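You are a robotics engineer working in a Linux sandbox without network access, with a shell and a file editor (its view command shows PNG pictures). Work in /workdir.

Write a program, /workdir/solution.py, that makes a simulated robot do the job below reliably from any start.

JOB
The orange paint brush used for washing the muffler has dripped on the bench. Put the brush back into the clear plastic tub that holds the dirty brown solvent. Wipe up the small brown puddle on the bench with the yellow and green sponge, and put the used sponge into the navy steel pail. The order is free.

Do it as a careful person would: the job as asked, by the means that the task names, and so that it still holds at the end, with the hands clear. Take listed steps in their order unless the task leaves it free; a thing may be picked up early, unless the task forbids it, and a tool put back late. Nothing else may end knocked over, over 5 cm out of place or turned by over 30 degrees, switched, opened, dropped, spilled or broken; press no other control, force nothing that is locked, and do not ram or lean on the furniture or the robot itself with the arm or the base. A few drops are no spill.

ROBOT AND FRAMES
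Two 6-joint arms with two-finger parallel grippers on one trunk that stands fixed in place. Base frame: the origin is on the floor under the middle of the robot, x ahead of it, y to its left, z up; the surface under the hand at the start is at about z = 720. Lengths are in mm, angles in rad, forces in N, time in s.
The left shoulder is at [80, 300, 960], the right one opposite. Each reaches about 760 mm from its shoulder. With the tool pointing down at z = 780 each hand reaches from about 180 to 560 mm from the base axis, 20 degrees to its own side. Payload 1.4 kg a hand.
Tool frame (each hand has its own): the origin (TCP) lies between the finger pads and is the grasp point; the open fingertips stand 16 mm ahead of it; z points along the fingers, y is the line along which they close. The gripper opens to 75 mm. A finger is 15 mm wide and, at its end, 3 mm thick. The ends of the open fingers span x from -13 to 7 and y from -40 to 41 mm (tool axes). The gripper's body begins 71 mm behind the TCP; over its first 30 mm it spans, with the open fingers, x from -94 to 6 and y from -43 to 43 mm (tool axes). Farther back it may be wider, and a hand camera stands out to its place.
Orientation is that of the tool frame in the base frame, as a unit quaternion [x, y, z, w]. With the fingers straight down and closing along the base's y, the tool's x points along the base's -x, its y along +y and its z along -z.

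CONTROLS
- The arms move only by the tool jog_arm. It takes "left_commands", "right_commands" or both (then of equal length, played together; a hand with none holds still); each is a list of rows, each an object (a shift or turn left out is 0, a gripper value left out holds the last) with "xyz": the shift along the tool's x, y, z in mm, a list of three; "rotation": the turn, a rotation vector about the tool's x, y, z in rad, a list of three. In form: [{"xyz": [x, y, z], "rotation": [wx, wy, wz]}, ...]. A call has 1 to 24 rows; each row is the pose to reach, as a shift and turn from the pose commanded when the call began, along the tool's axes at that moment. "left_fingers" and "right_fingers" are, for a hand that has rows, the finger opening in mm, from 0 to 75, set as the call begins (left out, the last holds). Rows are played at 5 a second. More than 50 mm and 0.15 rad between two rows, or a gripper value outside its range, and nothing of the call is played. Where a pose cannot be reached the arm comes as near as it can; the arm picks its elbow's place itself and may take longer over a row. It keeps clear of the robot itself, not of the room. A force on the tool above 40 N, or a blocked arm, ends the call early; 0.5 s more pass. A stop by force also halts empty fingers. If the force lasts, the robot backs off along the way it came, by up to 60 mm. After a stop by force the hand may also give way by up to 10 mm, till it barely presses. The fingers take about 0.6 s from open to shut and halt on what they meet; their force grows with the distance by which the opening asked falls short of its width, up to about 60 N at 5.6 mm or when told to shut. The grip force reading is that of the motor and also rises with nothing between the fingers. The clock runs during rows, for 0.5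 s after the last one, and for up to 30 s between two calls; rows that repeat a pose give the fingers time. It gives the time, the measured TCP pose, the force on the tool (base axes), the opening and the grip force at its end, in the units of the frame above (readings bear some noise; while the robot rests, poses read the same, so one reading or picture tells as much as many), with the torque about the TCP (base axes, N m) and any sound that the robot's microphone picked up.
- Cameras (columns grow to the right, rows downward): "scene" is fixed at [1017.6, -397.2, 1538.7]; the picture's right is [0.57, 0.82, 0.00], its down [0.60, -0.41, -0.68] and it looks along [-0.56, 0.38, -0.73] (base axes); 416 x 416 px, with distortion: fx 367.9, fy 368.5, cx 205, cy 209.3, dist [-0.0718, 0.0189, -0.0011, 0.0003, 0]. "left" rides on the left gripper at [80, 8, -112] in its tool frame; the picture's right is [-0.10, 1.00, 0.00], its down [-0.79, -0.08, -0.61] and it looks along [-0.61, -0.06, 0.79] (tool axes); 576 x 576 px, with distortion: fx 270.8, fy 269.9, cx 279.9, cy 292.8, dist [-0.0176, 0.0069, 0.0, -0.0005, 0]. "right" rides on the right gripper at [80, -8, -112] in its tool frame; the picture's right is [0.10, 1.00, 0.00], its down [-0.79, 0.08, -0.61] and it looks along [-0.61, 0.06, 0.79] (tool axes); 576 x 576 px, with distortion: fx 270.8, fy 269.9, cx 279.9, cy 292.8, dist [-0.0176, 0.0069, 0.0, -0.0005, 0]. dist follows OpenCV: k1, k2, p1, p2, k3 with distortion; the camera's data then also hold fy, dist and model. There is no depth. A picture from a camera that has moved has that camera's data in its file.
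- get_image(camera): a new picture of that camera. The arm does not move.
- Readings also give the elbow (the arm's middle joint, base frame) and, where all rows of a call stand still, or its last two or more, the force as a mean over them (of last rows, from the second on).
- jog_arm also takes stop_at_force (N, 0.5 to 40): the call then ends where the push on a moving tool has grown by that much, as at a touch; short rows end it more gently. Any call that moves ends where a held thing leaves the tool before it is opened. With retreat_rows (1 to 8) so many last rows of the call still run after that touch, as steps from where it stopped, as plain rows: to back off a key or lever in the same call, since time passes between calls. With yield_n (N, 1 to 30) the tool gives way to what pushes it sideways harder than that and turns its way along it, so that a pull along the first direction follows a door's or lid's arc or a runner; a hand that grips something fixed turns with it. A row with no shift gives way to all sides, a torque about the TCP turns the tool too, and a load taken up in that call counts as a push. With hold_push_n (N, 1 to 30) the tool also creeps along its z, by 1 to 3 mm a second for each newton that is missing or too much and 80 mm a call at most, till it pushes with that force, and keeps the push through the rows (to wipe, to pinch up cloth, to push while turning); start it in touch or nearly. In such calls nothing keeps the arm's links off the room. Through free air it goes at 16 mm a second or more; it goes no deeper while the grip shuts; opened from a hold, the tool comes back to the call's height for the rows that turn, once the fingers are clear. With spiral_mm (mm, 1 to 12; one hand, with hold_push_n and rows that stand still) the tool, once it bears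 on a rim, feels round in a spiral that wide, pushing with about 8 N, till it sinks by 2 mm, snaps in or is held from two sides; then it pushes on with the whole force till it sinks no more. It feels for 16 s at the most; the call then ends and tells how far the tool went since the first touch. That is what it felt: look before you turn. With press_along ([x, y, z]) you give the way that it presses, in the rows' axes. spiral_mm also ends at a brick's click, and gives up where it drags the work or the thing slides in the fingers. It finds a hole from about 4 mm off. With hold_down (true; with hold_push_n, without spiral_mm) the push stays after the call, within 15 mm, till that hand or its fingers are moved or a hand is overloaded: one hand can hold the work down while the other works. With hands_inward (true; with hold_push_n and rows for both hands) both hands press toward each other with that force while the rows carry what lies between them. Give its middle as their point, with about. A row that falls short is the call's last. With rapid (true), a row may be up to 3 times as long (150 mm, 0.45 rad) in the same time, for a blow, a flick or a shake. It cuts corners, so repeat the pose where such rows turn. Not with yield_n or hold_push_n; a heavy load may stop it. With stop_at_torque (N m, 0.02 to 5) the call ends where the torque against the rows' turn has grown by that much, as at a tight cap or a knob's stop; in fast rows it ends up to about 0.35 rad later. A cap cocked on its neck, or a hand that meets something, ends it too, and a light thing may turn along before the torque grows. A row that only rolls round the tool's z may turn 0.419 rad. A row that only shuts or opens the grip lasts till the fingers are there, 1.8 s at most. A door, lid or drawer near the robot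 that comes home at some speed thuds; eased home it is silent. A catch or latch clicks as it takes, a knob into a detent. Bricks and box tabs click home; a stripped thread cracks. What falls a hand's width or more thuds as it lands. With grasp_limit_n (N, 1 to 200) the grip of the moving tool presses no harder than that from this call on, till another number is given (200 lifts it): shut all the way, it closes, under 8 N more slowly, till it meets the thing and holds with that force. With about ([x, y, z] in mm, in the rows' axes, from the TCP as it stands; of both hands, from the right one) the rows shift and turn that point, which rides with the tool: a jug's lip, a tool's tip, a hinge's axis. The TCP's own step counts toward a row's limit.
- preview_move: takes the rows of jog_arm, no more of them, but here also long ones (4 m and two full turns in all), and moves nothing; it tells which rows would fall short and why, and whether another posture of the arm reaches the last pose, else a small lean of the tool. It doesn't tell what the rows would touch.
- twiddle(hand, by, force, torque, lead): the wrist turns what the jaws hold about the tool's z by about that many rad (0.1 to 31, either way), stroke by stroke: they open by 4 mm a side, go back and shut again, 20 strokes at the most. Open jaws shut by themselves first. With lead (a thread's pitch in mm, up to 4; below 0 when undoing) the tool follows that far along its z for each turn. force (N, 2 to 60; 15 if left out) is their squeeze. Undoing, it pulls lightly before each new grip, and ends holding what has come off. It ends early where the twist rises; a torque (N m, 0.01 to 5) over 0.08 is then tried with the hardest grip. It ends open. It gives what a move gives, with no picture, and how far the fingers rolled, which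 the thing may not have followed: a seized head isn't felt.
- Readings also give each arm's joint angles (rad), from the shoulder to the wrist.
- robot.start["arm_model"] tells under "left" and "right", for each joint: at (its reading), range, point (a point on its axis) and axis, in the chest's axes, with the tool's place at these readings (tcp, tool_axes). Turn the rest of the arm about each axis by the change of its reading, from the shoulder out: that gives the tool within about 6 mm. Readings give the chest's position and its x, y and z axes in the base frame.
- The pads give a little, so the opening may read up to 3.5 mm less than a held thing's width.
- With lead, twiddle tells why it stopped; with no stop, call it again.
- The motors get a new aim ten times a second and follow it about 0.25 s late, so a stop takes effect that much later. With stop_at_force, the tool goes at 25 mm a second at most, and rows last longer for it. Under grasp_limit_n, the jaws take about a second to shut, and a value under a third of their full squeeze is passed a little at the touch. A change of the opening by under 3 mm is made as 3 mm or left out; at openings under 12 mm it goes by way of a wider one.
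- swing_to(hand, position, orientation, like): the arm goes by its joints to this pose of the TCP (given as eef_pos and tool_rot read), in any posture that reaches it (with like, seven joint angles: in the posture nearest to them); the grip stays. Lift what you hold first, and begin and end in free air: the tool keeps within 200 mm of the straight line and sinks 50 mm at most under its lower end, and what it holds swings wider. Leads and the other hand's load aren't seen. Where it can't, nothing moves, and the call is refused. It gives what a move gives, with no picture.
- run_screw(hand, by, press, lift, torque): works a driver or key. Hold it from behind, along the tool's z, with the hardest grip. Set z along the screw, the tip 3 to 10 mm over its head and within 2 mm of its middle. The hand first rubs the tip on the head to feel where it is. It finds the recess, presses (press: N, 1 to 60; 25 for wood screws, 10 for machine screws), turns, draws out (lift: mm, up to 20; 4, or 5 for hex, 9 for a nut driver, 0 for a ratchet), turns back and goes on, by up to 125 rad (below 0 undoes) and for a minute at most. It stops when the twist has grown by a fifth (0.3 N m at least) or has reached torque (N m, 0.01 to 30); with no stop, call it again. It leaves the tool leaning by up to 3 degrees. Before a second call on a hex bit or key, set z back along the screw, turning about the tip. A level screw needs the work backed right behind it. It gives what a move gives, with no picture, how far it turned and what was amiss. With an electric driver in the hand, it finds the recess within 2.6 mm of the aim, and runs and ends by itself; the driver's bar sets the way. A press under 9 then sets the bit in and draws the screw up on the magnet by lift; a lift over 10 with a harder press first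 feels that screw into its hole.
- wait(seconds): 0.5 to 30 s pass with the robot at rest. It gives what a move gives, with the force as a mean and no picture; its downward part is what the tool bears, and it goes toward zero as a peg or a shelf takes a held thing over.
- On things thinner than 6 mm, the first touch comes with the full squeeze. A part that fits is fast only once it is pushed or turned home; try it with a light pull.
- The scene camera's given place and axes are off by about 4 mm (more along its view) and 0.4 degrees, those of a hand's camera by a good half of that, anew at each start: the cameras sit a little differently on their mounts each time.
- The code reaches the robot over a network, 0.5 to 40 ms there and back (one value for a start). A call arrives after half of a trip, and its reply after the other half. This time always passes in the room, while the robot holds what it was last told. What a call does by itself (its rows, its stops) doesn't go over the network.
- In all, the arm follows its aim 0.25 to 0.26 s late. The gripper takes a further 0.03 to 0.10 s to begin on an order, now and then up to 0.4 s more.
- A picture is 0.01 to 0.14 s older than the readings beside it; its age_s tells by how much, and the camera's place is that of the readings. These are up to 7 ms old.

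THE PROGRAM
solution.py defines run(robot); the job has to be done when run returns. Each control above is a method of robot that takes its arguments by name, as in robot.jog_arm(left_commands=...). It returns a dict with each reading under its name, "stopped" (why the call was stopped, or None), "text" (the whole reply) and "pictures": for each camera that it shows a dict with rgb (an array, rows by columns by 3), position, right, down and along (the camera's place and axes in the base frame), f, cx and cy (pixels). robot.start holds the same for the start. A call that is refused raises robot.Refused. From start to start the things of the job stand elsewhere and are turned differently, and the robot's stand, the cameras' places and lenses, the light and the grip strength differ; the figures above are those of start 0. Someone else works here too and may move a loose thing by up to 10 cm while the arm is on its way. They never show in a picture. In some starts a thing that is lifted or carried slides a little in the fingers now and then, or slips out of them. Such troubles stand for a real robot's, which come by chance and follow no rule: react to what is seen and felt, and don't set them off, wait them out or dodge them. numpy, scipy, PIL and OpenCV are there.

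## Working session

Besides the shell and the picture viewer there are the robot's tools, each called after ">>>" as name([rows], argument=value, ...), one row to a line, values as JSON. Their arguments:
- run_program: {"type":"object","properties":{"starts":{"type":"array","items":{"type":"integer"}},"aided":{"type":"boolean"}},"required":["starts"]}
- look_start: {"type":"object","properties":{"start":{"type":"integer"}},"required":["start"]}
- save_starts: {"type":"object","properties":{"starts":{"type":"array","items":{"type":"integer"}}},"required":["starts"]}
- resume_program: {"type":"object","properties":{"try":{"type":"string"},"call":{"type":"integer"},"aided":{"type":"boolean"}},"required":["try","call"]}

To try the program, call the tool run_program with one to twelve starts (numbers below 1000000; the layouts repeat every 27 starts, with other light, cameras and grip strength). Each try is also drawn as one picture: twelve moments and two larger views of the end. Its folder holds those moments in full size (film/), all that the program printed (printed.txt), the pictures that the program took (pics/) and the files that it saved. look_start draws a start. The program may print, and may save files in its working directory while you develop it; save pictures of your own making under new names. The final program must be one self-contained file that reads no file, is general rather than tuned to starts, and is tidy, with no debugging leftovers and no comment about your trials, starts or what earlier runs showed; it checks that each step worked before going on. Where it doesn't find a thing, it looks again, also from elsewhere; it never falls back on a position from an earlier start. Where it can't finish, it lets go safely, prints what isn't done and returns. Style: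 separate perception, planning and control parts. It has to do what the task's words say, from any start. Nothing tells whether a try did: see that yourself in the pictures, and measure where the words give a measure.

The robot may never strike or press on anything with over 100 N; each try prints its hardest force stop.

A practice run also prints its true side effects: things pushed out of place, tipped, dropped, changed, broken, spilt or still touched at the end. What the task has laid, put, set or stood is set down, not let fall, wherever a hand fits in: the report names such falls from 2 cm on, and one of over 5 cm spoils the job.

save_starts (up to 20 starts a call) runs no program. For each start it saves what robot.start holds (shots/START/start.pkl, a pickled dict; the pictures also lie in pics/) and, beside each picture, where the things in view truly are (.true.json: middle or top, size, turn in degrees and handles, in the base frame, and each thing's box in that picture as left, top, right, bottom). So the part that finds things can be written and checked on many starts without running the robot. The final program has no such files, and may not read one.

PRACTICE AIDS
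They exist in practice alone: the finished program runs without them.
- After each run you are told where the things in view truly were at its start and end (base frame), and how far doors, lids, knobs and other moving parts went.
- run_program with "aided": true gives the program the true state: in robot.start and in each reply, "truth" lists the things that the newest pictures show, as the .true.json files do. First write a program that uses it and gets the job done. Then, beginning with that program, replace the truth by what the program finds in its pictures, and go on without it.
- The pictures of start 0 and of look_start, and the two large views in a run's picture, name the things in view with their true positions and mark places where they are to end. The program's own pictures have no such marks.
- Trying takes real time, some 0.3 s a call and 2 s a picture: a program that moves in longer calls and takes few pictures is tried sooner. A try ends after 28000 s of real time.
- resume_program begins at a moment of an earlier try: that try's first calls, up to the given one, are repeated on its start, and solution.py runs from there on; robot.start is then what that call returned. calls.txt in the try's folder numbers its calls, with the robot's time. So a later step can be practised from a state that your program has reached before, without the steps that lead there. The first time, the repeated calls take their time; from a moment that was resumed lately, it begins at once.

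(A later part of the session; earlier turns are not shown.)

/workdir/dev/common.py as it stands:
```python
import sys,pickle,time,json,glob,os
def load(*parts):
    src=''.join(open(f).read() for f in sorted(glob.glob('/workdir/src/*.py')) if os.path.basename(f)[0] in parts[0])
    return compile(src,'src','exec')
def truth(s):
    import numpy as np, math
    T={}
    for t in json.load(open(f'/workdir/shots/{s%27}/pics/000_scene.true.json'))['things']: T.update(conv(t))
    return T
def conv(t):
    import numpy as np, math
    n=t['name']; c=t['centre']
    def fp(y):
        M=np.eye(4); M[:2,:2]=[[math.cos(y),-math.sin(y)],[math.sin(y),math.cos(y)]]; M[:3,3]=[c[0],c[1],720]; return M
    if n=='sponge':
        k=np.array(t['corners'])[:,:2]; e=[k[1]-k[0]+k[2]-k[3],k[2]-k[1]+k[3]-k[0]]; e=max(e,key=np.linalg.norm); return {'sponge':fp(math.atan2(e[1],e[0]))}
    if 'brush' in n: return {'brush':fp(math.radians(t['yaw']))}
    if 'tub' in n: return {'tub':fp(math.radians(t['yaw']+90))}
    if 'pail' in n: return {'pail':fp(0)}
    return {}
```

```bash
cd /workdir && cat src/d_shapes.py src/f_control.py
```

```text
# ======================================================================================
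# Planning: the shapes of the hand and of the things, and routes clear of them
# ======================================================================================

def box_balls(low, high, spacing=15.0):
    """Points all over a box, as balls (x, y, z, radius) without radius."""
    counts = np.ceil((np.array(high) - low) / spacing).astype(int) + 1
    points = np.array(list(itertools.product(*map(np.linspace, low, high, counts))))
    return np.c_[points, np.zeros(len(points))]


def rod_balls(start, end, radius, count):
    shares = np.linspace(0, 1, count)[:, None]
    return np.append(start, radius) * (1 - shares) + np.append(end, radius) * shares


def moved(frame, balls):
    return np.column_stack([apply(frame, balls[:, :3]), balls[:, 3]])


@functools.lru_cache(maxsize=None)
def finger_balls(opening):
    edges = []
    for side in (1, -1):
        corners = finger_corners(side, opening)
        tips, roots = (np.vstack([end, (end[:2] + end[2:]) / 2]) for end in (corners[:4], corners[4:]))
        edges += [rod_balls(tip, root, 0.0, 9) for tip, root in zip(tips, roots)]
    return np.vstack(edges)


@functools.lru_cache(maxsize=None)
def palm_balls(hand):
    """The gripper's body with its camera on a stalk."""
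    return np.vstack([box_balls((-94, -46, -101), (6, 46, -66), 20.0),
                      rod_balls((-44, 0, -100), (-44, 0, -190), 31.0, 6),
                      rod_balls((-10, 0, -114), (70, 8 * SIDE[hand], -114), 7.0, 10),
                      [(82, 8 * SIDE[hand], -114, 17.0)]])


class HandShape:
    """A hand's fingers, its body and what it holds, as balls in the tool's axes."""

    def __init__(self, hand, opening, held=None):
        self.hand, self.fingers, self.body = hand, finger_balls(round(opening)), palm_balls(hand)
        self.load = np.zeros((0, 4))
        if held is not None:
            self.load = moved(held.frame, box_balls(-held.size / 2, held.size / 2, 20.0))

    def limbs(self, joints):
        """The balls of the hand's body and of the arm, in the base frame."""
        places, tool = arm_chain(self.hand, joints)
        return np.vstack([moved(tool, self.body), rod_balls(places[1], places[2], 40.0, 8),
                          rod_balls(places[2], places[3], 38.0, 3), np.append(places[4], 42.0)])

    def tips(self, tool):
        return moved(tool, np.vstack([self.fingers, self.load]))

    def whole(self, joints):
        return np.vstack([self.limbs(joints), self.tips(tool_pose(self.hand, joints))])

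    def room(self, tool, obstacles, spare=7.0):
        """The clearance at a pose, where fingers and load may touch the bench; negative if it is out of reach."""
        joints = reach(self.hand, tool, spare=spare)
        if joints is None:
            return -math.inf
        return min(clearance(self.limbs(joints), obstacles + [Floor()]) - 4.0, clearance(self.tips(tool), obstacles))


def rectangle_distance(offsets, halves):
    """The signed distance of points from a box about the origin, in any number of dimensions."""
    beyond = np.abs(offsets) - halves
    return np.linalg.norm(np.maximum(beyond, 0), axis=1) + np.minimum(beyond.max(axis=1), 0)


class Obstacle:
    """Something with a signed distance; berth is the clearance that routes like to keep from it."""

    berth = 25.0


class Floor(Obstacle):
    """The bench top."""

    berth = 40.0

    @staticmethod
    def distance(points):
        return points[:, 2] - BENCH


class Block(Obstacle):
    def __init__(self, middle, size):
        self.into, self.halves = inverse(middle), np.array(size) / 2

    def distance(self, points):
        return rectangle_distance(apply(self.into, points), self.halves)


class Drum(Obstacle):
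    """The pail taken as solid, or with hollow, its wall alone."""

    berth = 35.0

    def __init__(self, frame, hollow=False):
        self.middle = frame[:2, 3]
        self.radius, self.half = (PAIL_RADIUS - 1.0, RIM_BEAD) if hollow else (0.0, PAIL_RADIUS + 2.0)

    def beside(self, points):
        return np.abs(np.linalg.norm(points[:, :2] - self.middle, axis=1) - self.radius) - self.half

    def distance(self, points):
        beside, above = self.beside(points), points[:, 2] - BENCH - PAIL_HEIGHT
        return np.hypot(np.maximum(beside, 0), np.maximum(above, 0)) + np.minimum(np.maximum(beside, above), 0)

    def headroom(self, balls, margin):
        """How far balls can sink straight down before one comes within the margin of the rim."""
        depth = (balls[:, 3] + margin) ** 2 - np.maximum(self.beside(balls), 0) ** 2
        over = depth > 0
        return float(np.min(balls[over, 2] - BENCH - PAIL_HEIGHT - np.sqrt(depth[over]), initial=math.inf))


class Basin(Obstacle):
    """The tub's sloping wall."""

    def __init__(self, frame):
        self.into = inverse(frame)

    def distance(self, points):
        local = apply(self.into, points)
        inset = 3.0 + 6.0 * np.clip(1 - local[:, 2] / TUB_SIZE[2], 0, 1)
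        across = rectangle_distance(local[:, :2], TUB_SIZE[:2] / 2) + inset
        return rectangle_distance(np.column_stack([across, local[:, 2]]), (3.0, TUB_SIZE[2]))


class Cluster(Obstacle):
    """Balls, such as those of the other arm."""

    def __init__(self, balls):
        self.balls = balls[balls[:, 3] > 10.0] + (0, 0, 0, 25.0)

    def distance(self, points):
        return (np.linalg.norm(points[:, None] - self.balls[:, :3], axis=2) - self.balls[:, 3]).min(axis=1)


CHEST = Block(pose((0.0, 0.0, 870.0)), (220.0, 800.0, 100.0))


def clearances(balls, obstacles):
    return np.array([np.min(thing.distance(balls[:, :3]) - balls[:, 3], initial=math.inf) for thing in obstacles])


def clearance(balls, obstacles):
    return float(np.min(clearances(balls, obstacles), initial=math.inf))


def joint_steps(start, goal, step=0.05):
    return np.linspace(start, goal, int(np.max(np.abs(goal - start) / (1, 1, 1, 1.5, 1.5, 3)) / step) + 2)


def plan_route(shape, start, goal, obstacles):
    """Joint waypoints from start to goal that keep the arm clear, or None."""
    ends = np.minimum(*(clearances(shape.whole(joints), obstacles) for joints in (start, goal)))

    def free(chain, needed):
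        steps = [joints for a, b in zip(chain, chain[1:]) for joints in joint_steps(a, b)[1:]]
        return all(np.all(clearances(shape.whole(joints), obstacles) >= needed) for joints in steps[::-1])

    def raised(joints, lift, fold):
        return np.clip(joints + (0, -lift, fold, 0, 0, 0), JOINT_LOW + 0.1, JOINT_HIGH - 0.1)

    for share in (1.0, 0.5):
        needed = np.minimum(share * np.array([thing.berth for thing in obstacles]), ends - 4.0)
        if free([start, goal], needed):
            return [goal]
        for lift, fold in itertools.product((0.1, 0.2, 0.32, 0.45, 0.65, 0.9), (0.0, 0.25, -0.25, 0.5)):
            first, middle, last = (raised(joints, lift, fold) for joints in (start, (start + goal) / 2, goal))
            for stops in ([middle], [first], [last], [first, last]):
                if free([start] + stops + [goal], needed):
                    return stops + [goal]
    return None


def split_route(shape, start, route, pail):
    """The route in stages: short ones where the hand draws near to the pail below its rim."""
    chain = [start] + route
    stages, gone, last = [[]], 0.0, shape.whole(start)
    for joints in (joints for a, b in zip(chain, chain[1:]) for joints in joint_steps(a, b, 0.03)[1:]):
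        balls = shape.whole(joints)
        gone += float(np.linalg.norm(balls - last, axis=1).max())
        last = balls
        low = balls[balls[:, 2] - balls[:, 3] < BENCH + PAIL_HEIGHT + 10.0]
        if pail is not None and gone > 60.0 and np.any(Drum(pail.frame).beside(low) - low[:, 3] < 100.0):
            stages.append([])
            gone = 0.0
        stages[-1].append(joints)
    return [stage for stage in stages if stage]


# ======================================================================================
# Control: the arms and the cameras
# ======================================================================================

def read_tool(reading, hand):
    return pose(reading[hand + "_eef_pos"], Rotation.from_quat(reading[hand + "_tool_rot"]).as_matrix())


class Arm:
    """One arm. It is given true poses and turns them into the rows that its motors need."""

    MOST_ROWS = 24

    def __init__(self, robot, hand, calibration):
        self.robot, self.hand, self.calibration = robot, hand, calibration
        self.reading = robot.start
        self.command = read_tool(self.reading, hand)
        self.home = solve_joints(hand, self.command)[0]
        self.opening = FULL_OPENING
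        self.load = None

    @property
    def pose(self):
        return self.calibration.true_pose(self.hand, read_tool(self.reading, self.hand))

    @property
    def aim(self):
        return self.calibration.true_pose(self.hand, self.command)

    @property
    def joints(self):
        return solve_joints(self.hand, self.aim)[0]

    @property
    def width(self):
        return float(self.reading[self.hand + "_width"])

    @property
    def shape(self):
        return HandShape(self.hand, max(self.width, self.opening), self.load)

    def play(self, poses, **options):
        """Goes through closely spaced poses. Returns whether it came to their end unstopped."""
        goals = [self.calibration.read_pose(self.hand, tool) for tool in poses]
        for first in range(0, len(goals), self.MOST_ROWS):
            part = goals[first:first + self.MOST_ROWS]
            steps = [difference(self.command, goal) for goal in part]
            rows = [{"xyz": step[:3].tolist(), "rotation": step[3:].tolist()} for step in steps]
            self.reading = self.robot.jog_arm(**{self.hand + "_commands": rows}, **options)
            measured = read_tool(self.reading, self.hand)
            if self.reading["stopped"]:
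                self.command = measured
                return False
            self.command = part[-1]
        return True

    def slide(self, *goals, step=20.0, **options):
        """Goes in straight lines through the goals."""
        poses, last = [], self.aim
        for goal in goals:
            way = difference(last, goal)
            count = int(max(np.linalg.norm(way[:3]) / step, np.linalg.norm(way[3:]) / (step * 0.004))) + 1
            poses += [between(last, goal, share) for share in np.linspace(0, 1, count + 1)[1:]]
            last = goal
        return self.play(poses + [last], **options)

    def swing(self, waypoints):
        """Goes through joint waypoints, more gently with a load."""
        step = 32.0 if self.load is None else 22.0
        chain = [self.joints] + list(waypoints)
        fine = [tool_pose(self.hand, joints) for a, b in zip(chain, chain[1:]) for joints in joint_steps(a, b, 0.006)]
        poses = [self.aim]
        for tool, following in zip(fine, fine[1:]):
            way = difference(poses[-1], following)
            if np.linalg.norm(way[:3]) > step or np.linalg.norm(way[3:]) > step * 0.004:
                poses.append(tool)
        return self.play(poses[1:] + [fine[-1]] * 2)

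    def settle(self, goal, tolerance=2.0):
        """Makes up for the distance by which the soft joints come to rest off the goal."""
        self.slide(goal)
        for _ in range(2):
            if np.linalg.norm(self.pose[:3, 3] - goal[:3, 3]) < tolerance:
                break
            self.command = read_tool(self.reading, self.hand)
            self.slide(goal)

    def fingers(self, opening, force=200.0):
        self.opening = float(opening)
        self.play([self.aim] * 3, grasp_limit_n=force, **{self.hand + "_fingers": self.opening})


class Eyes:
    """Takes pictures and places them by the calibration."""

    def __init__(self, robot):
        self.robot = robot
        first = {camera: View(camera, picture) for camera, picture in robot.start["pictures"].items()}
        self.calibration = Calibration(
            {hand: inverse(read_tool(robot.start, hand)) @ first[hand].given for hand in HANDS})
        self.arms = {hand: Arm(robot, hand, self.calibration) for hand in HANDS}
        self.first = [self._enter(first[camera]) for camera in ("scene",) + HANDS]

    def look(self, camera, calibrate=True):
        view = View(camera, self.robot.get_image(camera=camera)["pictures"][camera])
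        return self._enter(view, calibrate)

    def _enter(self, view, calibrate=True):
        if view.camera in HANDS:
            mount = self.calibration.mounts[view.camera]
            view.joints = solve_joints(view.camera, view.given @ inverse(mount))[0]
            hide_own_hand(view, view.given @ inverse(mount), self.arms[view.camera].width)
        view.pose = self.calibration.predict(view)
        if calibrate:
            self.calibration.add(view)
            self.calibration.solve()
        return view
```

```bash
cd /workdir && cat src/e_tasks.py; cat build.sh; cat dev/exp.py; cat dev/tplan.py
```

```text
# ======================================================================================
# Planning: grasps, places to lay things, wiping strokes and moves of the pail
# ======================================================================================

PAD = np.array([-3.0, 0.0, FINGERTIP])
STRAIGHT_DOWN = 32.0
BRUSH_NECK, BRUSH_OPENING = -11.0, 50.0
PAIL_OPENING = 66.0
HOOK_OPENING = 30.0


class Scene:
    """What is known to be on the bench."""

    def __init__(self):
        self.things, self.puddle, self.bench = {}, None, None

    def imagine(self, model, frame):
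        """The scene as it would be with one thing elsewhere."""
        other = copy.copy(self)
        other.things = {**self.things, model.name: Sighting(model, frame)}
        return other

    def obstacles(self, without=None, hollow=None):
        shapes = [CHEST]
        for name, thing in self.things.items():
            if name == without:
                continue
            if name == "pail":
                shapes.append(Drum(thing.frame, hollow == name))
            elif name == "tub":
                shapes.append(Basin(thing.frame) if hollow == name else
                              Block(shifted(thing.frame, UP * TUB_SIZE[2] / 2), TUB_SIZE + (4.0, 4.0, 0.0)))
            else:
                shapes.append(Block(thing.frame, thing.size))
        return shapes


def first(candidates):
    return next(iter(candidates), None)


def heading(yaw):
    return np.array([math.cos(yaw), math.sin(yaw), 0.0])


def leaning_out(hand, point, lean, roll=0.0):
    """Tool axes that lean away from the hand's shoulder."""
    return turn("z", bearing(hand, point)) @ turn("y", -lean) @ downward(roll)


def tips_at(point, axes):
    """The tool pose with the middle of the fingertips at a point."""
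    return pose(np.asarray(point, float) - axes @ PAD, axes)


def held_as(thing, tool):
    """The thing in the tool's axes, once the fingers have centred it."""
    frame = inverse(tool) @ thing.frame
    across = np.array([0.0, math.copysign(1.0, frame[1, 1]), 0.0])
    along = frame[:3, 0] * (1, 0, 1) / math.hypot(frame[0, 0], frame[2, 0])
    return Sighting(thing.model, pose(frame[:3, 3] * (1, 0, 1), np.column_stack([along, across, np.cross(along, across)])))


def parking_pose(hand):
    return pose((320.0, 340.0 * SIDE[hand], 925.0), downward(0.0, 0.15))


def survey_poses(hand):
    side = SIDE[hand]
    for x, y, z, yaw, lean in ((400, 190, 930, -1.0, 0.1), (440, 60, 950, 0.5, 0.25), (380, 60, 930, -0.3, 0.1),
                               (330, 330, 930, 0.4, 0.3), (500, 260, 940, 0.0, 0.6), (300, 90, 920, -1.2, 0.0)):
        place = (x, y * side, z)
        tool = pose(place, downward(yaw * side, lean))
        if reach(hand, tool) is None:
            tool = pose(place, leaning_out(hand, place, max(lean, 0.25), yaw * side - bearing(hand, place)))
        yield tool


def overlook(shape, point, scene, roll=0.0, distance=270.0):
    """A pose from which the hand's camera has a free view of a point."""
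    for lean, extra in itertools.product(np.radians(range(0, 61, 10)), (0.0, 40.0, 80.0)):
        axes = leaning_out(shape.hand, point, lean, roll)
        sight = axes @ (-0.24, 0.0, 0.97)
        tool = pose(point - sight * (distance + extra) - axes @ (80.0, 0.0, -112.0), axes)
        if shape.room(tool, scene.obstacles() + [Floor()]) > 30.0:
            return tool
    return None


def hover(shape, tool, height, obstacles):
    """A pose that high over another, drawn back toward the shoulder as far as reach and room require."""
    back = -heading(bearing(shape.hand, tool[:3, 3]))
    poses = (shifted(tool, UP * height * share + back * way) for share in (1.0, 0.7) for way in (0, 15, 30, 50, 75))
    return first(above for above in poses if shape.room(above, obstacles, spare=4.0) > 8.0)


def can_set_down(shape, tool, obstacles, margin, height=STRAIGHT_DOWN):
    """Whether the hand can come straight down to a pose."""
    return all(shape.room(shifted(tool, UP * rise), obstacles, spare) > margin
               for rise, spare in ((0.0, 7.0), (height, 3.0), (height / 2, 3.0)))


class Grasp:
    """A way to take a thing across its width; cost says how awkward it is."""

    def __init__(self, hand, thing, tool, opening, cost):
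        self.hand, self.tool, self.opening, self.cost = hand, tool, opening, cost
        self.held = held_as(thing, tool)


def grasps(hand, thing, scene, offsets, depth, opening, leans, flips=(0.0, math.pi)):
    """Feasible grasps, the easiest first. offsets maps places along the thing, seen from the camera, to costs."""
    options = sorted((abs(lean - leans[0]) / 10 + abs(side) / 3 + cost, flip, offset, lean, side)
                     for flip in flips for offset, cost in offsets(flip).items()
                     for lean in leans for side in (0, -6, 6, -12, 12))
    shape = HandShape(hand, opening)
    obstacles = scene.obstacles(thing.model.name, hollow="tub" if thing.model.name == "brush" else None)
    for cost, flip, offset, lean, side in options:
        point = (offset, 0.0, thing.size[2] / 2 - depth + abs(side) * 0.3)
        tool = thing.frame @ tips_at(point, downward(flip, math.radians(lean), math.radians(side)))
        if can_set_down(shape, tool, obstacles, 6.0):
            yield Grasp(hand, thing, tool, opening, cost)


def brush_grasps(hand, brush, scene, flips=(0.0, math.pi)):
    return grasps(hand, brush, scene, lambda flip: {BRUSH_NECK - 3.0 * math.cos(flip): 0.0, 35.0: 3.0, -45.0: 5.0},
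                  BRUSH_SIZE[2] - 1.0, BRUSH_OPENING, [0, *range(-20, 0, 5), *range(5, 55, 5)], flips)


def wiping_grasps(hand, sponge, scene):
    end = sponge.size[0] / 2 - 21.0
    return grasps(hand, sponge, scene, lambda flip: {0.0: 0.0, -end / 2: 1.2, end / 2: 1.2, -end: 3.0, end: 3.0},
                  21.0, FULL_OPENING, [0, *range(-20, 0, 5), *range(5, 50, 5)])


def pail_grasps(hand, sponge, scene):
    """Shallow grasps that leave the sponge under the gripper's body, so that it reaches far into the pail."""
    end = sponge.size[0] / 2 - 22.0

    def offsets(flip):
        return {-end * math.cos(flip): 0.0, -end * math.cos(flip) / 2: 0.7, 0.0: 2.0}

    return grasps(hand, sponge, scene, offsets, 17.0, FULL_OPENING, [0, -10, -5, 5, 10, 15, 20, 25, 30])


def plan_tub(hand, held, scene):
    """The tool pose that leans the brush in the tub, bristles in the solvent and handle on the rim."""
    shape, tub = HandShape(hand, 42.0), scene.things["tub"]
    obstacles = scene.obstacles("brush", hollow="tub")
    for askew, roll, end in itertools.product((0, -10, 10, -18, 18), (0, -10, 10, -20, 20), (0.0, math.pi)):
        askew = math.radians(askew)
        tip = np.array([64.0 - 12.0 * abs(askew), 62.0 * math.tan(askew), 4.0 + abs(roll) * 0.2])
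        slope = math.atan2(TUB_SIZE[2] - tip[2], (tip[0] + TUB_SIZE[0] / 2 - 4.0) / math.cos(askew))
        axes = turn("z", askew) @ turn("y", slope) @ turn("x", math.radians(roll))
        brush = pose(tip - axes @ (BRUSH_SIZE * (0.5, 0.0, -0.5)), axes)
        tool = tub.frame @ pose(axes=turn("z", end)) @ brush @ inverse(held.frame)
        if can_set_down(shape, tool, obstacles, 6.0, TUB_SIZE[2] + 20.0):
            return tool
    return None


def brush_for_tub(hand, brush, scene):
    """A grasp from which the brush can go into the tub; its handle then lies before the hand's camera."""
    options = itertools.islice(brush_grasps(hand, brush, scene, flips=(0.0,)), 12)
    return first(grasp for grasp in options if grasp.cost <= 4.0 and plan_tub(hand, grasp.held, scene) is not None)


def resting_places(model, scene, others=()):
    """Free places between the hands, the handiest first."""
    outline = box_balls(-model.size / 2, model.size / 2, 30.0)
    outline = outline[outline[:, 2] < -1.0]
    obstacles = scene.obstacles(model.name) + list(others)
    puddle = np.zeros((0, 2)) if scene.puddle is None else scene.puddle[::7]
    places = []
    for x, y, yaw in itertools.product(range(300, 541, 20), range(-120, 121, 30), range(0, 360, 15)):
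        frame = flat_pose(x, y, math.radians(yaw), model.rest)
        balls = moved(frame, outline)
        edge, room = scene.bench.margin(balls).min(), clearance(balls, obstacles)
        if edge < 8.0 or room < 15.0:
            continue
        wet = np.min(rectangle_distance((puddle - (x, y)) @ frame[:2, :2], model.size[:2] / 2), initial=99.0)
        far = max(np.linalg.norm(arm_base(hand)[:2] - (x, y)) for hand in HANDS)
        places.append((max(far, 450.0) + 2 * max(45.0 - edge, 0) + max(70.0 - room, 0) + 400.0 * (wet < 6.0)
                       + max(25.0 - wet, 0), frame))
    return [frame for _, frame in sorted(places, key=lambda place: place[0])]


def plan_resting(hand, held, scene, serves, others=()):
    """The tool pose that lays a held thing where serves(frame) holds, or None."""
    shape = HandShape(hand, FULL_OPENING if held.model.name == "sponge" else BRUSH_OPENING, held)
    obstacles = scene.obstacles(held.model.name)
    within_reach = (frame for frame in resting_places(held.model, scene, others)
                    if can_set_down(shape, frame @ inverse(held.frame), obstacles, 12.0))
    frame = first(frame for frame in itertools.islice(within_reach, 150) if serves(frame))
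    return None if frame is None else frame @ inverse(held.frame)


def plan_drag(sponge, scene):
    """A hand, and its poses at the start and end of drawing the sponge nearer with a fingertip on its top."""
    outline = box_balls(-sponge.size / 2, sponge.size / 2, 20.0)
    obstacles = scene.obstacles("sponge")
    snug = min(14.0, clearance(moved(sponge.frame, outline), obstacles) - 2.0)
    options = []
    for hand, swerve, length in itertools.product(HANDS, np.radians(range(-60, 61, 15)), (50.0, 80.0, 110.0)):
        way = -length * heading(bearing(hand, sponge.place) + swerve)
        path = [moved(shifted(sponge.frame, way * share), outline) for share in (0.3, 0.65, 1.0)]
        if min(clearance(balls, obstacles) for balls in path) < snug or scene.bench.margin(path[-1]).min() < 15.0:
            continue
        after = scene.imagine(sponge.model, shifted(sponge.frame, way))
        ease = min(getattr(first(wiping_grasps(each, after.things["sponge"], after)), "cost", 9.0) for each in HANDS)
        far = np.linalg.norm((sponge.place + way - arm_base(hand))[:2])
        options.append((ease + abs(swerve) + far / 100 + length / 100, hand, way))
    for _, hand, way in sorted(options, key=lambda option: option[0]):
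        shape = HandShape(hand, 0.0)
        for near, lean, roll in itertools.product((6.0, 18.0), range(10, 70, 5), (0, 45, -45, 90, -90)):
            top = sponge.place + UP * sponge.size[2] / 2 + way * near / np.linalg.norm(way)
            start = tips_at(top, leaning_out(hand, top, math.radians(lean), math.radians(roll)))
            if all(can_set_down(shape, shifted(start, way * share - UP * 6.0), obstacles, 6.0) for share in (0, 0.5, 1.1)):
                return hand, start, shifted(start, way)
    return None


def plan_wiping(hand, held, scene):
    """Tool poses that lead the sponge to and fro over as much of the puddle as there is room for."""
    shape, obstacles = HandShape(hand, 45.0, held), scene.obstacles("sponge")
    middle = scene.puddle.mean(axis=0)
    best = (0.0, None)
    for yaw in np.radians(range(0, 360, 20)):
        local = (scene.puddle[::3] - middle) @ turn("z", yaw)[:2, :2]
        low, high = local.min(axis=0), local.max(axis=0)
        inset = min(22.0, (high[0] - low[0]) / 2)
        lanes = np.linspace(low[0] + inset, high[0] - inset, int((high[0] - low[0] - 2 * inset) / 30.0) + 2)
        strokes, covered, least = [], np.zeros(len(local), bool), 40.0
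        for lane in lanes:
            spots = np.arange(min(low[1], -35.0) + 4.0, max(high[1], 35.0) + 4.0, 8.0)
            tools = [flat_pose(*middle, yaw, held.model.rest) @ pose((lane, spot, 0.0)) @ inverse(held.frame) for spot in spots]
            rooms = np.array([shape.room(tool, obstacles, spare=10.0) for tool in tools])
            runs = [list(run) for free, run in itertools.groupby(range(len(spots)), lambda index: rooms[index] > 12.0) if free]
            run = max(runs, key=len, default=[])
            if len(run) >= 5 and all(reach(hand, shifted(tools[index], UP * STRAIGHT_DOWN)) is not None for index in (run[0], run[-1])):
                strokes.append((tools[run[0]], tools[run[-1]]))
                least = min(least, rooms[run].min())
                covered |= ((np.abs(local[:, 0] - lane) < held.size[0] / 2 - 8.0)
                            & (local[:, 1] > spots[run[0]] - 14.0) & (local[:, 1] < spots[run[-1]] + 14.0))
        if strokes:
            merit = covered.mean() + 0.02 * len(strokes) / len(lanes) + least / 1000 - 0.01 * abs(solve_joints(hand, strokes[0][0])[0][5])
            best = max(best, (merit, strokes), key=lambda item: item[0])
    return best[1]


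def plan_lowering(hand, held, scene):
    """The tool's way down into the pail, and how far the sponge is then from lying on its floor."""
    pail = scene.things["pail"]
    wall, shape = Drum(pail.frame, hollow=True), HandShape(hand, PAIL_OPENING, held)
    obstacles = scene.obstacles("sponge", hollow="pail")
    options = []
    for roll, lean, tip, back in itertools.product(range(-100, 101, 20), range(-5, 26, 5), (0, -8), range(20, 51, 5)):
        axes = leaning_out(hand, pail.place, math.radians(lean), math.radians(roll)) @ turn("y", -math.radians(tip))
        tool = pose(pail.place + UP * 400.0 - axes @ (-back, 0.0, -60.0), axes)
        load = moved(tool, shape.load)
        if np.linalg.norm(load[:, :2] - pail.place[:2], axis=1).max() > PAIL_RADIUS - 11.0:
            continue
        sink = min(wall.headroom(moved(tool, np.vstack([shape.fingers, shape.body])), 6.0), load[:, 2].min() - BENCH - PAIL_FLOOR)
        bottom = shifted(tool, -UP * sink)
        fall = (bottom @ held.frame)[2, 3] - held.model.rest - PAIL_FLOOR
        if fall < 45.0 and reach(hand, bottom) is not None:
            options.append((fall + abs(roll) / 60 + abs(tip) / 4, fall, bottom))
    axis = np.cross(heading(bearing(hand, pail.place)), UP)
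    for _, fall, bottom in sorted(options, key=lambda option: option[0])[:60]:
        rise = BENCH + PAIL_HEIGHT + 22.0 - shape.tips(bottom)[:, 2].min()
        pivot = apply(bottom, (-20.0, 0.0, -10.0))
        for extra in (0.0, 0.12, 0.24, 0.36, 0.5):
            way = [pose(pivot + UP * rise * share) @ twist(np.r_[0, 0, 0, axis * extra * max(share - 0.3, 0) / 0.7])
                   @ shifted(bottom, -pivot) for share in np.linspace(1, 0, 9)]
            if all(reach(hand, tool, spare=5.0) is not None for tool in way) and all(
                    clearance(shape.whole(solve_joints(hand, tool)[0]), obstacles) > 4.5 for tool in way):
                return way, fall
    return None, math.inf


def sponge_for_pail(hand, sponge, scene, most_fall):
    options = itertools.islice(pail_grasps(hand, sponge, scene), 4)
    return first(grasp for grasp in options if plan_lowering(hand, grasp.held, scene)[1] <= most_fall)


def plan_pail_move(hand, scene, goal):
    """The opening, and the poses at the start and end of pushing the pail, or of drawing it by its rim, to goal."""
    pail = scene.things["pail"]
    way = (goal - pail.place) * (1, 1, 0)
    pushing = way @ heading(bearing(hand, pail.place)) > 0
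    facing = way / np.linalg.norm(way) * (1 if pushing else -1)
    opening, slack = (FULL_OPENING, 16.0) if pushing else (HOOK_OPENING, 10.0)
    shape = HandShape(hand, opening)
    wall, obstacles = Drum(pail.frame, hollow=True), scene.obstacles("pail")
    leans = range(50, 76, 5) if pushing else range(25, 81, 5)
    for height, lean in itertools.product((75.0, 100.0) if pushing else (PAIL_HEIGHT - 28.0, PAIL_HEIGHT - 16.0), leans):
        axes = downward(math.atan2(facing[1], facing[0]), math.radians(lean))
        tool = tips_at(pail.place + UP * height - facing * (PAIL_RADIUS + 25.0 if pushing else 0.0), axes)
        nudge = way / np.linalg.norm(way)
        touch = first(shifted(tool, nudge * gone) for gone in range(100)
                      if clearance(moved(shifted(tool, nudge * gone), shape.fingers), [wall]) < 0.5)
        start, end = shifted(touch, -nudge * slack), shifted(touch, way)
        rise = STRAIGHT_DOWN if pushing else PAIL_HEIGHT - height + 20.0
        if (can_set_down(shape, start, obstacles + [wall], 2.0, rise)
                and all(can_set_down(shape, between(start, end, share), obstacles, 10.0, rise) for share in (0.5, 1.0))):
            return opening, start, end, rise, -nudge * slack
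    return None


def pail_places(hand, scene):
    """Places nearer to the hand's shoulder to which the pail can be drawn."""
    pail, base = scene.things["pail"], arm_base(hand)
    obstacles = scene.obstacles("pail")
    ring = np.column_stack([Pail.RING * PAIL_RADIUS + UP * 15.0, np.zeros(len(Pail.RING))])
    snug = min(20.0, clearance(moved(pail.frame, ring), obstacles) - 2.0)
    for swerve, distance in itertools.product((0, -5, -10, -16, 5), (490.0, 470.0, 510.0, 450.0)):
        place = base + distance * heading(bearing(hand, pail.place) + SIDE[hand] * -math.radians(swerve))
        place[2] = BENCH
        path = [moved(pose(pail.place + (place - pail.place) * share), ring) for share in (0.25, 0.5, 0.75, 1.0)]
        if (np.linalg.norm(place - pail.place) > 15.0 and scene.bench.margin(path[-1]).min() > 15.0
                and min(clearance(balls, obstacles) for balls in path) > snug
                and plan_pail_move(hand, scene, place) is not None):
            yield place


#!/bin/bash
cd /workdir; cat $(ls src/*.py | grep -E "src/[$1]_") "${@:2}" > solution.py
import pickle
np.set_printoptions(precision=1,suppress=True,linewidth=200)
def say(*a):
    with open('log.txt','a') as f: print(*a,file=f)
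def tell(A,tag=''):
    r=A.reading;h=A.hand
    say(tag,h[0],'t',r['time'],'pos',A.pose[:3,3],'err',A.pose[:3,3]-A.aim[:3,3],'F',r[h+'_wrist_force'],'w',r[h+'_width'],'g',r[h+'_grip_force'],(r['stopped'] or '')[:90],[l for l in r['text'].split('\n') if not l.startswith(('time:','left_','right_','chest','stopped')) and 'joints allow' not in l],'q',np.round(r[h+'_joint angles'],2).tolist() if 0 else '')
def conv(t):
    n=t['name']; c=t['centre']
    if n=='sponge':
        k=np.array(t['corners'])[:,:2]; e=[k[1]-k[0]+k[2]-k[3],k[2]-k[1]+k[3]-k[0]]; e=max(e,key=np.linalg.norm); return {'sponge':flat_pose(c[0],c[1],math.atan2(e[1],e[0]))}
    if 'brush' in n: return {'brush':flat_pose(c[0],c[1],math.radians(t['yaw']))}
    if 'tub' in n: return {'tub':flat_pose(c[0],c[1],math.radians(t['yaw']+90))}
    if 'pail' in n: return {'pail':flat_pose(c[0],c[1],0)}
    if 'shield' in n: return {'puddle':flat_pose(c[0]-252,c[1]-203,0)}
    return {}
def truths(r):
    T={}
    for t in r['truth']: T.update(conv(t))
    return T
def raw(robot,name):
    r=robot.get_image(camera='scene'); t=[t for t in r['truth'] if name in t['name']]; say('   truth',t); return truths(r)
def obstacles(T): return [Floor,Chest,Drum(T['pail']),Block(T['tub'],TUB_SIZE)]
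def go(A,G,T):
    q=solve_joints(A.hand,G)[0]; w=plan_route(A.shape,A.joints,q,obstacles(T)); assert w is not None; return A.swing(w)
def survey(E,T,hands=HANDS):
    for h in hands:
        A=E.arms[h]; s=SIDE[h]
        for p,yaw,lean in (((400,190*s,930),-1.0*s,0.1),((440,60*s,950),0.5*s,0.25),((380,60*s,930),-0.3*s,0.1)):
            G=pose(p,downward(yaw,lean))
            if reach(h,G) is None: G=pose(p,turn('z',bearing(h,p))@turn('y',-0.25)@downward(yaw-bearing(h,p)))
            go(A,G,T); E.look(h)
        if h=='left' and len(hands)>1 or h=='right': A.swing([A.home])
def plan_sponge(h,T):
    S=T['sponge']; obs=obstacles(T)[1:]; sh=HandShape(h,75); best=None
    for flip,off,lean,side in itertools.product((0,np.pi),(0,-12,12,-24,24),range(-20,55,5),(0,-6,6,-12,12)):
        R=downward(flip,np.radians(lean),np.radians(side))
        G=S@pose(np.array([off,0,11+abs(side)*.5])-R@[-3,0,16],R); q=reach(h,G)
        if q is None: continue
        cost=abs(lean)/10+abs(side)/3+abs(off)/8
        if best and cost>=best[0]: continue
        if clearance(sh.limbs(q),obs+[Floor])<10 or clearance(moved(G,sh.fingers),obs)<5: continue
        best=(cost,G,(off,lean,side))
    say('grasp',best[2]); return best[1]
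def hover(h,G,up=60):
    for back in (0,10,20,30,45,60):
        b=bearing(h,G[:3,3]); H=shifted(G,UP*up-back*np.array([math.cos(b),math.sin(b),0]))
        if reach(h,H,0.03,3) is not None: return H
import sys; sys.path.insert(0,'/workdir/dev'); from data import *; exec(load('abcde'))
np.set_printoptions(precision=0,suppress=True,linewidth=200)
def scene_of(s):
    V,D=views(s,globals())
    class C: pass
    C.views=[V[i] for i in D['cal']]; C.pairs=D['pairs']
    W=[v for v in V if v.tag in('scene','homeL','homeR','l0','l1','l2','r0','r1','r2')]
    S=Scene()
    for n in MODELS:
        F=[find_on_bench(n,v) for v in W]; S.things[n]=min([f for f in F if f],key=lambda f:f.error)
    S.bench=BenchOutline(C); S.puddle=find_puddle(W,list(S.things.values()),S.bench); return S
def tm(f,*a,**k):
    t=time.time(); r=f(*a,**k); T.append('%.1f'%(time.time()-t)); return r
if __name__=='__main__':
  for s in eval(sys.argv[1]):
    S=scene_of(s); out=[s]; T=[]
    B=S.things['brush']; g=tm(brush_for_tub,'left',B,S)
    if g: out.append('direct%.1f'%g.cost)
    else:
        g=first(brush_grasps('right',B,S))
        if g is None: out.append('NO BRUSH GRASP')
        else:
            t=tm(plan_resting,'right',g.held,S,lambda f:(lambda x:x is not None and x.cost<=2)(brush_for_tub('left',Sighting(B.model,f),S)))
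            out.append('R%.1f relay %s'%(g.cost,None if t is None else ((t@g.held.frame)[:2,3],round(np.degrees(yaw_of(t@g.held.frame))))))
    del S.things['brush']
    Sp=S.things['sponge']; G=[first(wiping_grasps(h,Sp,S)) for h in HANDS]; out.append('sp '+' '.join('-' if g is None else '%.1f'%g.cost for g in G))
    G=[g for g in G if g and g.cost<=4]
    if not G:
        d=tm(plan_drag,Sp,S)
        if d is None: print(out,'NO DRAG'); continue
        way=d[2][:3,3]-d[1][:3,3]; out.append('drag %s %s lean %.0f'%(d[0],way[:2],np.degrees(np.arccos(-d[1][2,2])))); S=S.imagine(Sp.model,shifted(Sp.frame,way)); Sp=S.things['sponge']
        G=[g for g in (first(wiping_grasps(h,Sp,S)) for h in HANDS) if g]
        if not G: print(out,'NO GRASP AFTER'); continue
    g=min(G,key=lambda g:g.cost); st=tm(plan_wiping,g.hand,g.held,S)
    out.append('%s%.1f wipe %s'%(g.hand[0],g.cost,None if st is None else np.array([np.linalg.norm(a[:3,3]-b[:3,3]) for a,b in st])))
    del S.things['sponge']; P=S.things['pail']; p=tm(lambda:first(pail_places('right',S)))
    if p is None: out.append('NO PAIL PLACE'); p=P.place
    S2=S.imagine(P.model,pose(p))
    t=tm(plan_resting,g.hand,g.held,S,lambda f:sponge_for_pail('right',Sighting(Sp.model,f),S2,19) is not None,[Drum(pose(p))])
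    if t is None: print(out,'NO RELAY',T); continue
    f=t@g.held.frame; g2=sponge_for_pail('right',Sighting(Sp.model,f),S2,19); way,fall=plan_lowering('right',g2.held,S2)
    out.append('relay %s pail r%.0f->%s fall %.0f back %s'%(f[:2,3],np.linalg.norm((P.place-arm_base('right'))[:2]),p[:2],fall,p is P.place or plan_pail_move('right',S2,P.place) is not None))
    print(*out,' '.join(T),flush=True)
```

```bash
cd /workdir && cat dev/e5.py; echo ------; cat dev/e6.py; echo -----; cat dev/e7.py; echo ----; cat dev/data.py; cat pm.py; ls runs | tail -5; ls runs/015*/ | head -30
```

```text
def run(robot):
    T=truths(robot.start); E=Eyes(robot); survey(E,T,['right']); A=E.arms['right']; h='right'
    P=T['pail'][:3,3]; b=bearing(h,P); d=np.array([math.cos(b),math.sin(b),0]); r=np.linalg.norm((P-arm_base(h))[:2])
    D=Drum(T['pail'],True)
    if r<660:
        # hook
        for lean in range(0,60,5):
            R=downward(b,np.radians(lean)); G=pose(P+UP*120-d*(88-35*np.tan(np.radians(lean))-25)-R@[-3,0,16],R)
            if reach(h,G,spare=10) is not None and reach(h,shifted(G,UP*50-d*10),spare=4) is not None: break
        say('lean',lean); A.fingers(30)
        go(A,shifted(G,UP*50-d*10),T); tell(A,'H'); E.look('right'); A.settle(G); tell(A,'in'); E.look('right',False)
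        for back in (30,60,100):
            A.slide(shifted(G,-d*back),step=8); tell(A,'back%d'%back);  E.look('right',False); raw(robot,'pail')
        A.slide(shifted(A.pose,d*15)); A.slide(shifted(A.pose,UP*60)); raw(robot,'pail')
        return
    best=None; sh=HandShape(h,40)
    for phi,lean,side,flip in itertools.product(range(-90,91,10),range(-75,76,5),(0,),(0,np.pi)):
        a=b+np.pi+np.radians(phi); n=np.array([math.cos(a),math.sin(a),0])
        R=downward(a+np.pi/2+flip,np.radians(lean)); G=pose(P+n*90+UP*130-R@[-3,0,16],R)
        q=reach(h,G,spare=10)
        if q is None or reach(h,shifted(G,UP*45),spare=3) is None or reach(h,shifted(G,-d*(r-530))) is None: continue
        cost=abs(phi)+abs(lean)*1.5
        if best and cost>best[0]: continue
        if clearance(sh.whole(q),[D])<6: continue
        best=(cost,G,(phi,lean,flip,q))
    say(best[2]); G=best[1]; A.fingers(40)
    go(A,shifted(G,UP*45),T); tell(A,'H'); E.look('right'); A.settle(shifted(G,UP*35)); A.settle(G); tell(A,'in'); E.look('right',False); raw(robot,'pail')
    A.fingers(0,40); tell(A,'shut'); E.look('right',False); raw(robot,'pail')
    for back in (60,r-530):
        A.slide(shifted(G,-d*back+UP*5),step=8); tell(A,'back%d'%back);  E.look('right',False); raw(robot,'pail')
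    for back in (60,0):
        A.slide(shifted(G,-d*back+UP*5),step=8); tell(A,'back%d'%back);  raw(robot,'pail')
    A.fingers(40); A.slide(shifted(G,UP*45)); raw(robot,'pail')
------
def run(robot):
    T=truths(robot.start); E=Eyes(robot); V=list(E.first); tags=['scene','homeL','homeR']
    for v in V: v.tool=None
    def look(h,tag):
        r=robot.get_image(camera=h); v=E._enter(View(h,r['pictures'][h])); v.truth=r['truth']; v.tool=E.arms[h].pose if h in HANDS else None; V.append(v); tags.append(tag); T.update(truths(r))
    def aim(h,p,height,yaw=None,back=0):
        b=bearing(h,p)
        for lean in range(0,60,5):
            d=np.array([math.cos(b),math.sin(b),0])
            R=turn('z',b)@turn('y',-np.radians(lean))@downward(0 if yaw is None else wrap(yaw-b,np.pi))
            G=pose(np.array([p[0],p[1],BENCH+height])-d*back,R); q=reach(h,G)
            if q is not None and clearance(E.arms[h].shape.whole(q),obstacles(T))>20: return G
    for h in HANDS:
        A=E.arms[h]; s=SIDE[h]
        for k,(p,yaw,lean) in enumerate((((400,190*s,930),-1.0*s,0.1),((440,60*s,950),0.5*s,0.25),((380,60*s,930),-0.3*s,0.1))):
            G=pose(p,downward(yaw,lean))
            if reach(h,G) is None: G=pose(p,turn('z',bearing(h,p))@turn('y',-0.25)@downward(yaw-bearing(h,p)))
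            go(A,G,T); look(h,h[0]+str(k))
        L=[('sponge',80,True,20),('tub',130,True,0)] if h=='left' else [('brush',70,True,0),('pail',215,False,110)]
        for n,ht,y,back in L:
            G=aim(h,T[n][:3,3],ht,yaw_of(T[n]) if y else None,back)
            if G is None: G=aim(h,T[n][:3,3],ht+40,None,back+50)
            if G is None: say('no pose',n); continue
            go(A,G,T); look(h,n)
        A.swing(plan_route(A.shape,A.joints,A.home,obstacles(T)))
    look('scene','scene2')
    C=E.calibration
    pickle.dump(dict(views=[v.__dict__ for v in V],tags=tags,truth0=robot.start['truth'],errors=C.errors,pairs=C.pairs,cal=[V.index(v) for v in C.views]),open('views.pkl','wb'))
-----
def run(robot):
    T=truths(robot.start); 
    class C:
        true_pose=staticmethod(lambda h,p:p); read_pose=staticmethod(lambda h,p:p)
    robot.start=robot.wait(seconds=0.5); A=Arm(robot,'right',C); T=truths(robot.get_image(camera='scene'))
    def st(tag):
        r=robot.get_image(camera='scene'); t=truths(r); print(tag,A.reading.get('time'),A.pose[:3,3].round(),t['pail'][:2,3],A.reading['right_wrist_force'])
    st('0'); robot.wait(seconds=3); st('w')
    G=pose((353,-121,819),downward(np.radians(66),0.0)); S=A.aim
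    for k in range(1,7):
        A.slide(between(S,G,k/6)); st(k)
    robot.wait(seconds=3); st('w')
----
import sys; sys.path.insert(0,'/workdir/dev'); sys.path.insert(0,'/workdir')
from common import *
def views(s,G):
    run=glob.glob(f'/workdir/runs/01[1-3]_start{s}')[0]; D=pickle.load(open(run+'/views.pkl','rb')); V=[]
    T={}; mounts={}
    for t in D['truth0']: T.update(conv(t))
    for d,tag in zip(D['views'],D['tags']):
        v=G['View'].__new__(G['View']); v.__dict__.update(d); v.tag=tag; v.colours=None; v.masks={}
        for t in d.get('truth',[]): T.update(conv(t))
        if v.camera!='scene' and 'finger_corners' in G: v.open[:]=1; G['hide_own_hand'](v,v.given@G['inverse'](mounts.setdefault(v.camera,G['inverse'](G['tool_pose'](v.camera,v.joints))@v.given)),75)
        v.T=dict(T); V.append(v)
    return V,D
import sys,glob,cv2,numpy as np
from mont import mont
run=sys.argv[1]; run=glob.glob(f'runs/{run}*')[0] if not run.startswith('runs') else run
fs=sorted(glob.glob(run+'/pics/*.png'))
pat=sys.argv[2]; fs=[f for f in fs if any(p in f.split('/')[-1] for p in pat.split(','))]
if len(sys.argv)>3: fs=eval('fs['+sys.argv[3]+']')
S=int(sys.argv[4]) if len(sys.argv)>4 else 400
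ims=[]
for f in fs:
    im=cv2.resize(cv2.imread(f)[...,::-1],(S,S),interpolation=cv2.INTER_AREA); im=(255*(im/255.)**.75).astype(np.uint8).copy(); cv2.putText(im,f.split('/')[-1][:-4],(4,14),0,.5,(255,255,0),1); ims.append(im)
mont(ims,min(len(ims),1600//S),'v/a.png'); print(len(ims))
013_start132
013_start133
013_start134
014_start119
015_start119
calls.txt
film
film.png
pics
printed.txt
solution.py
```

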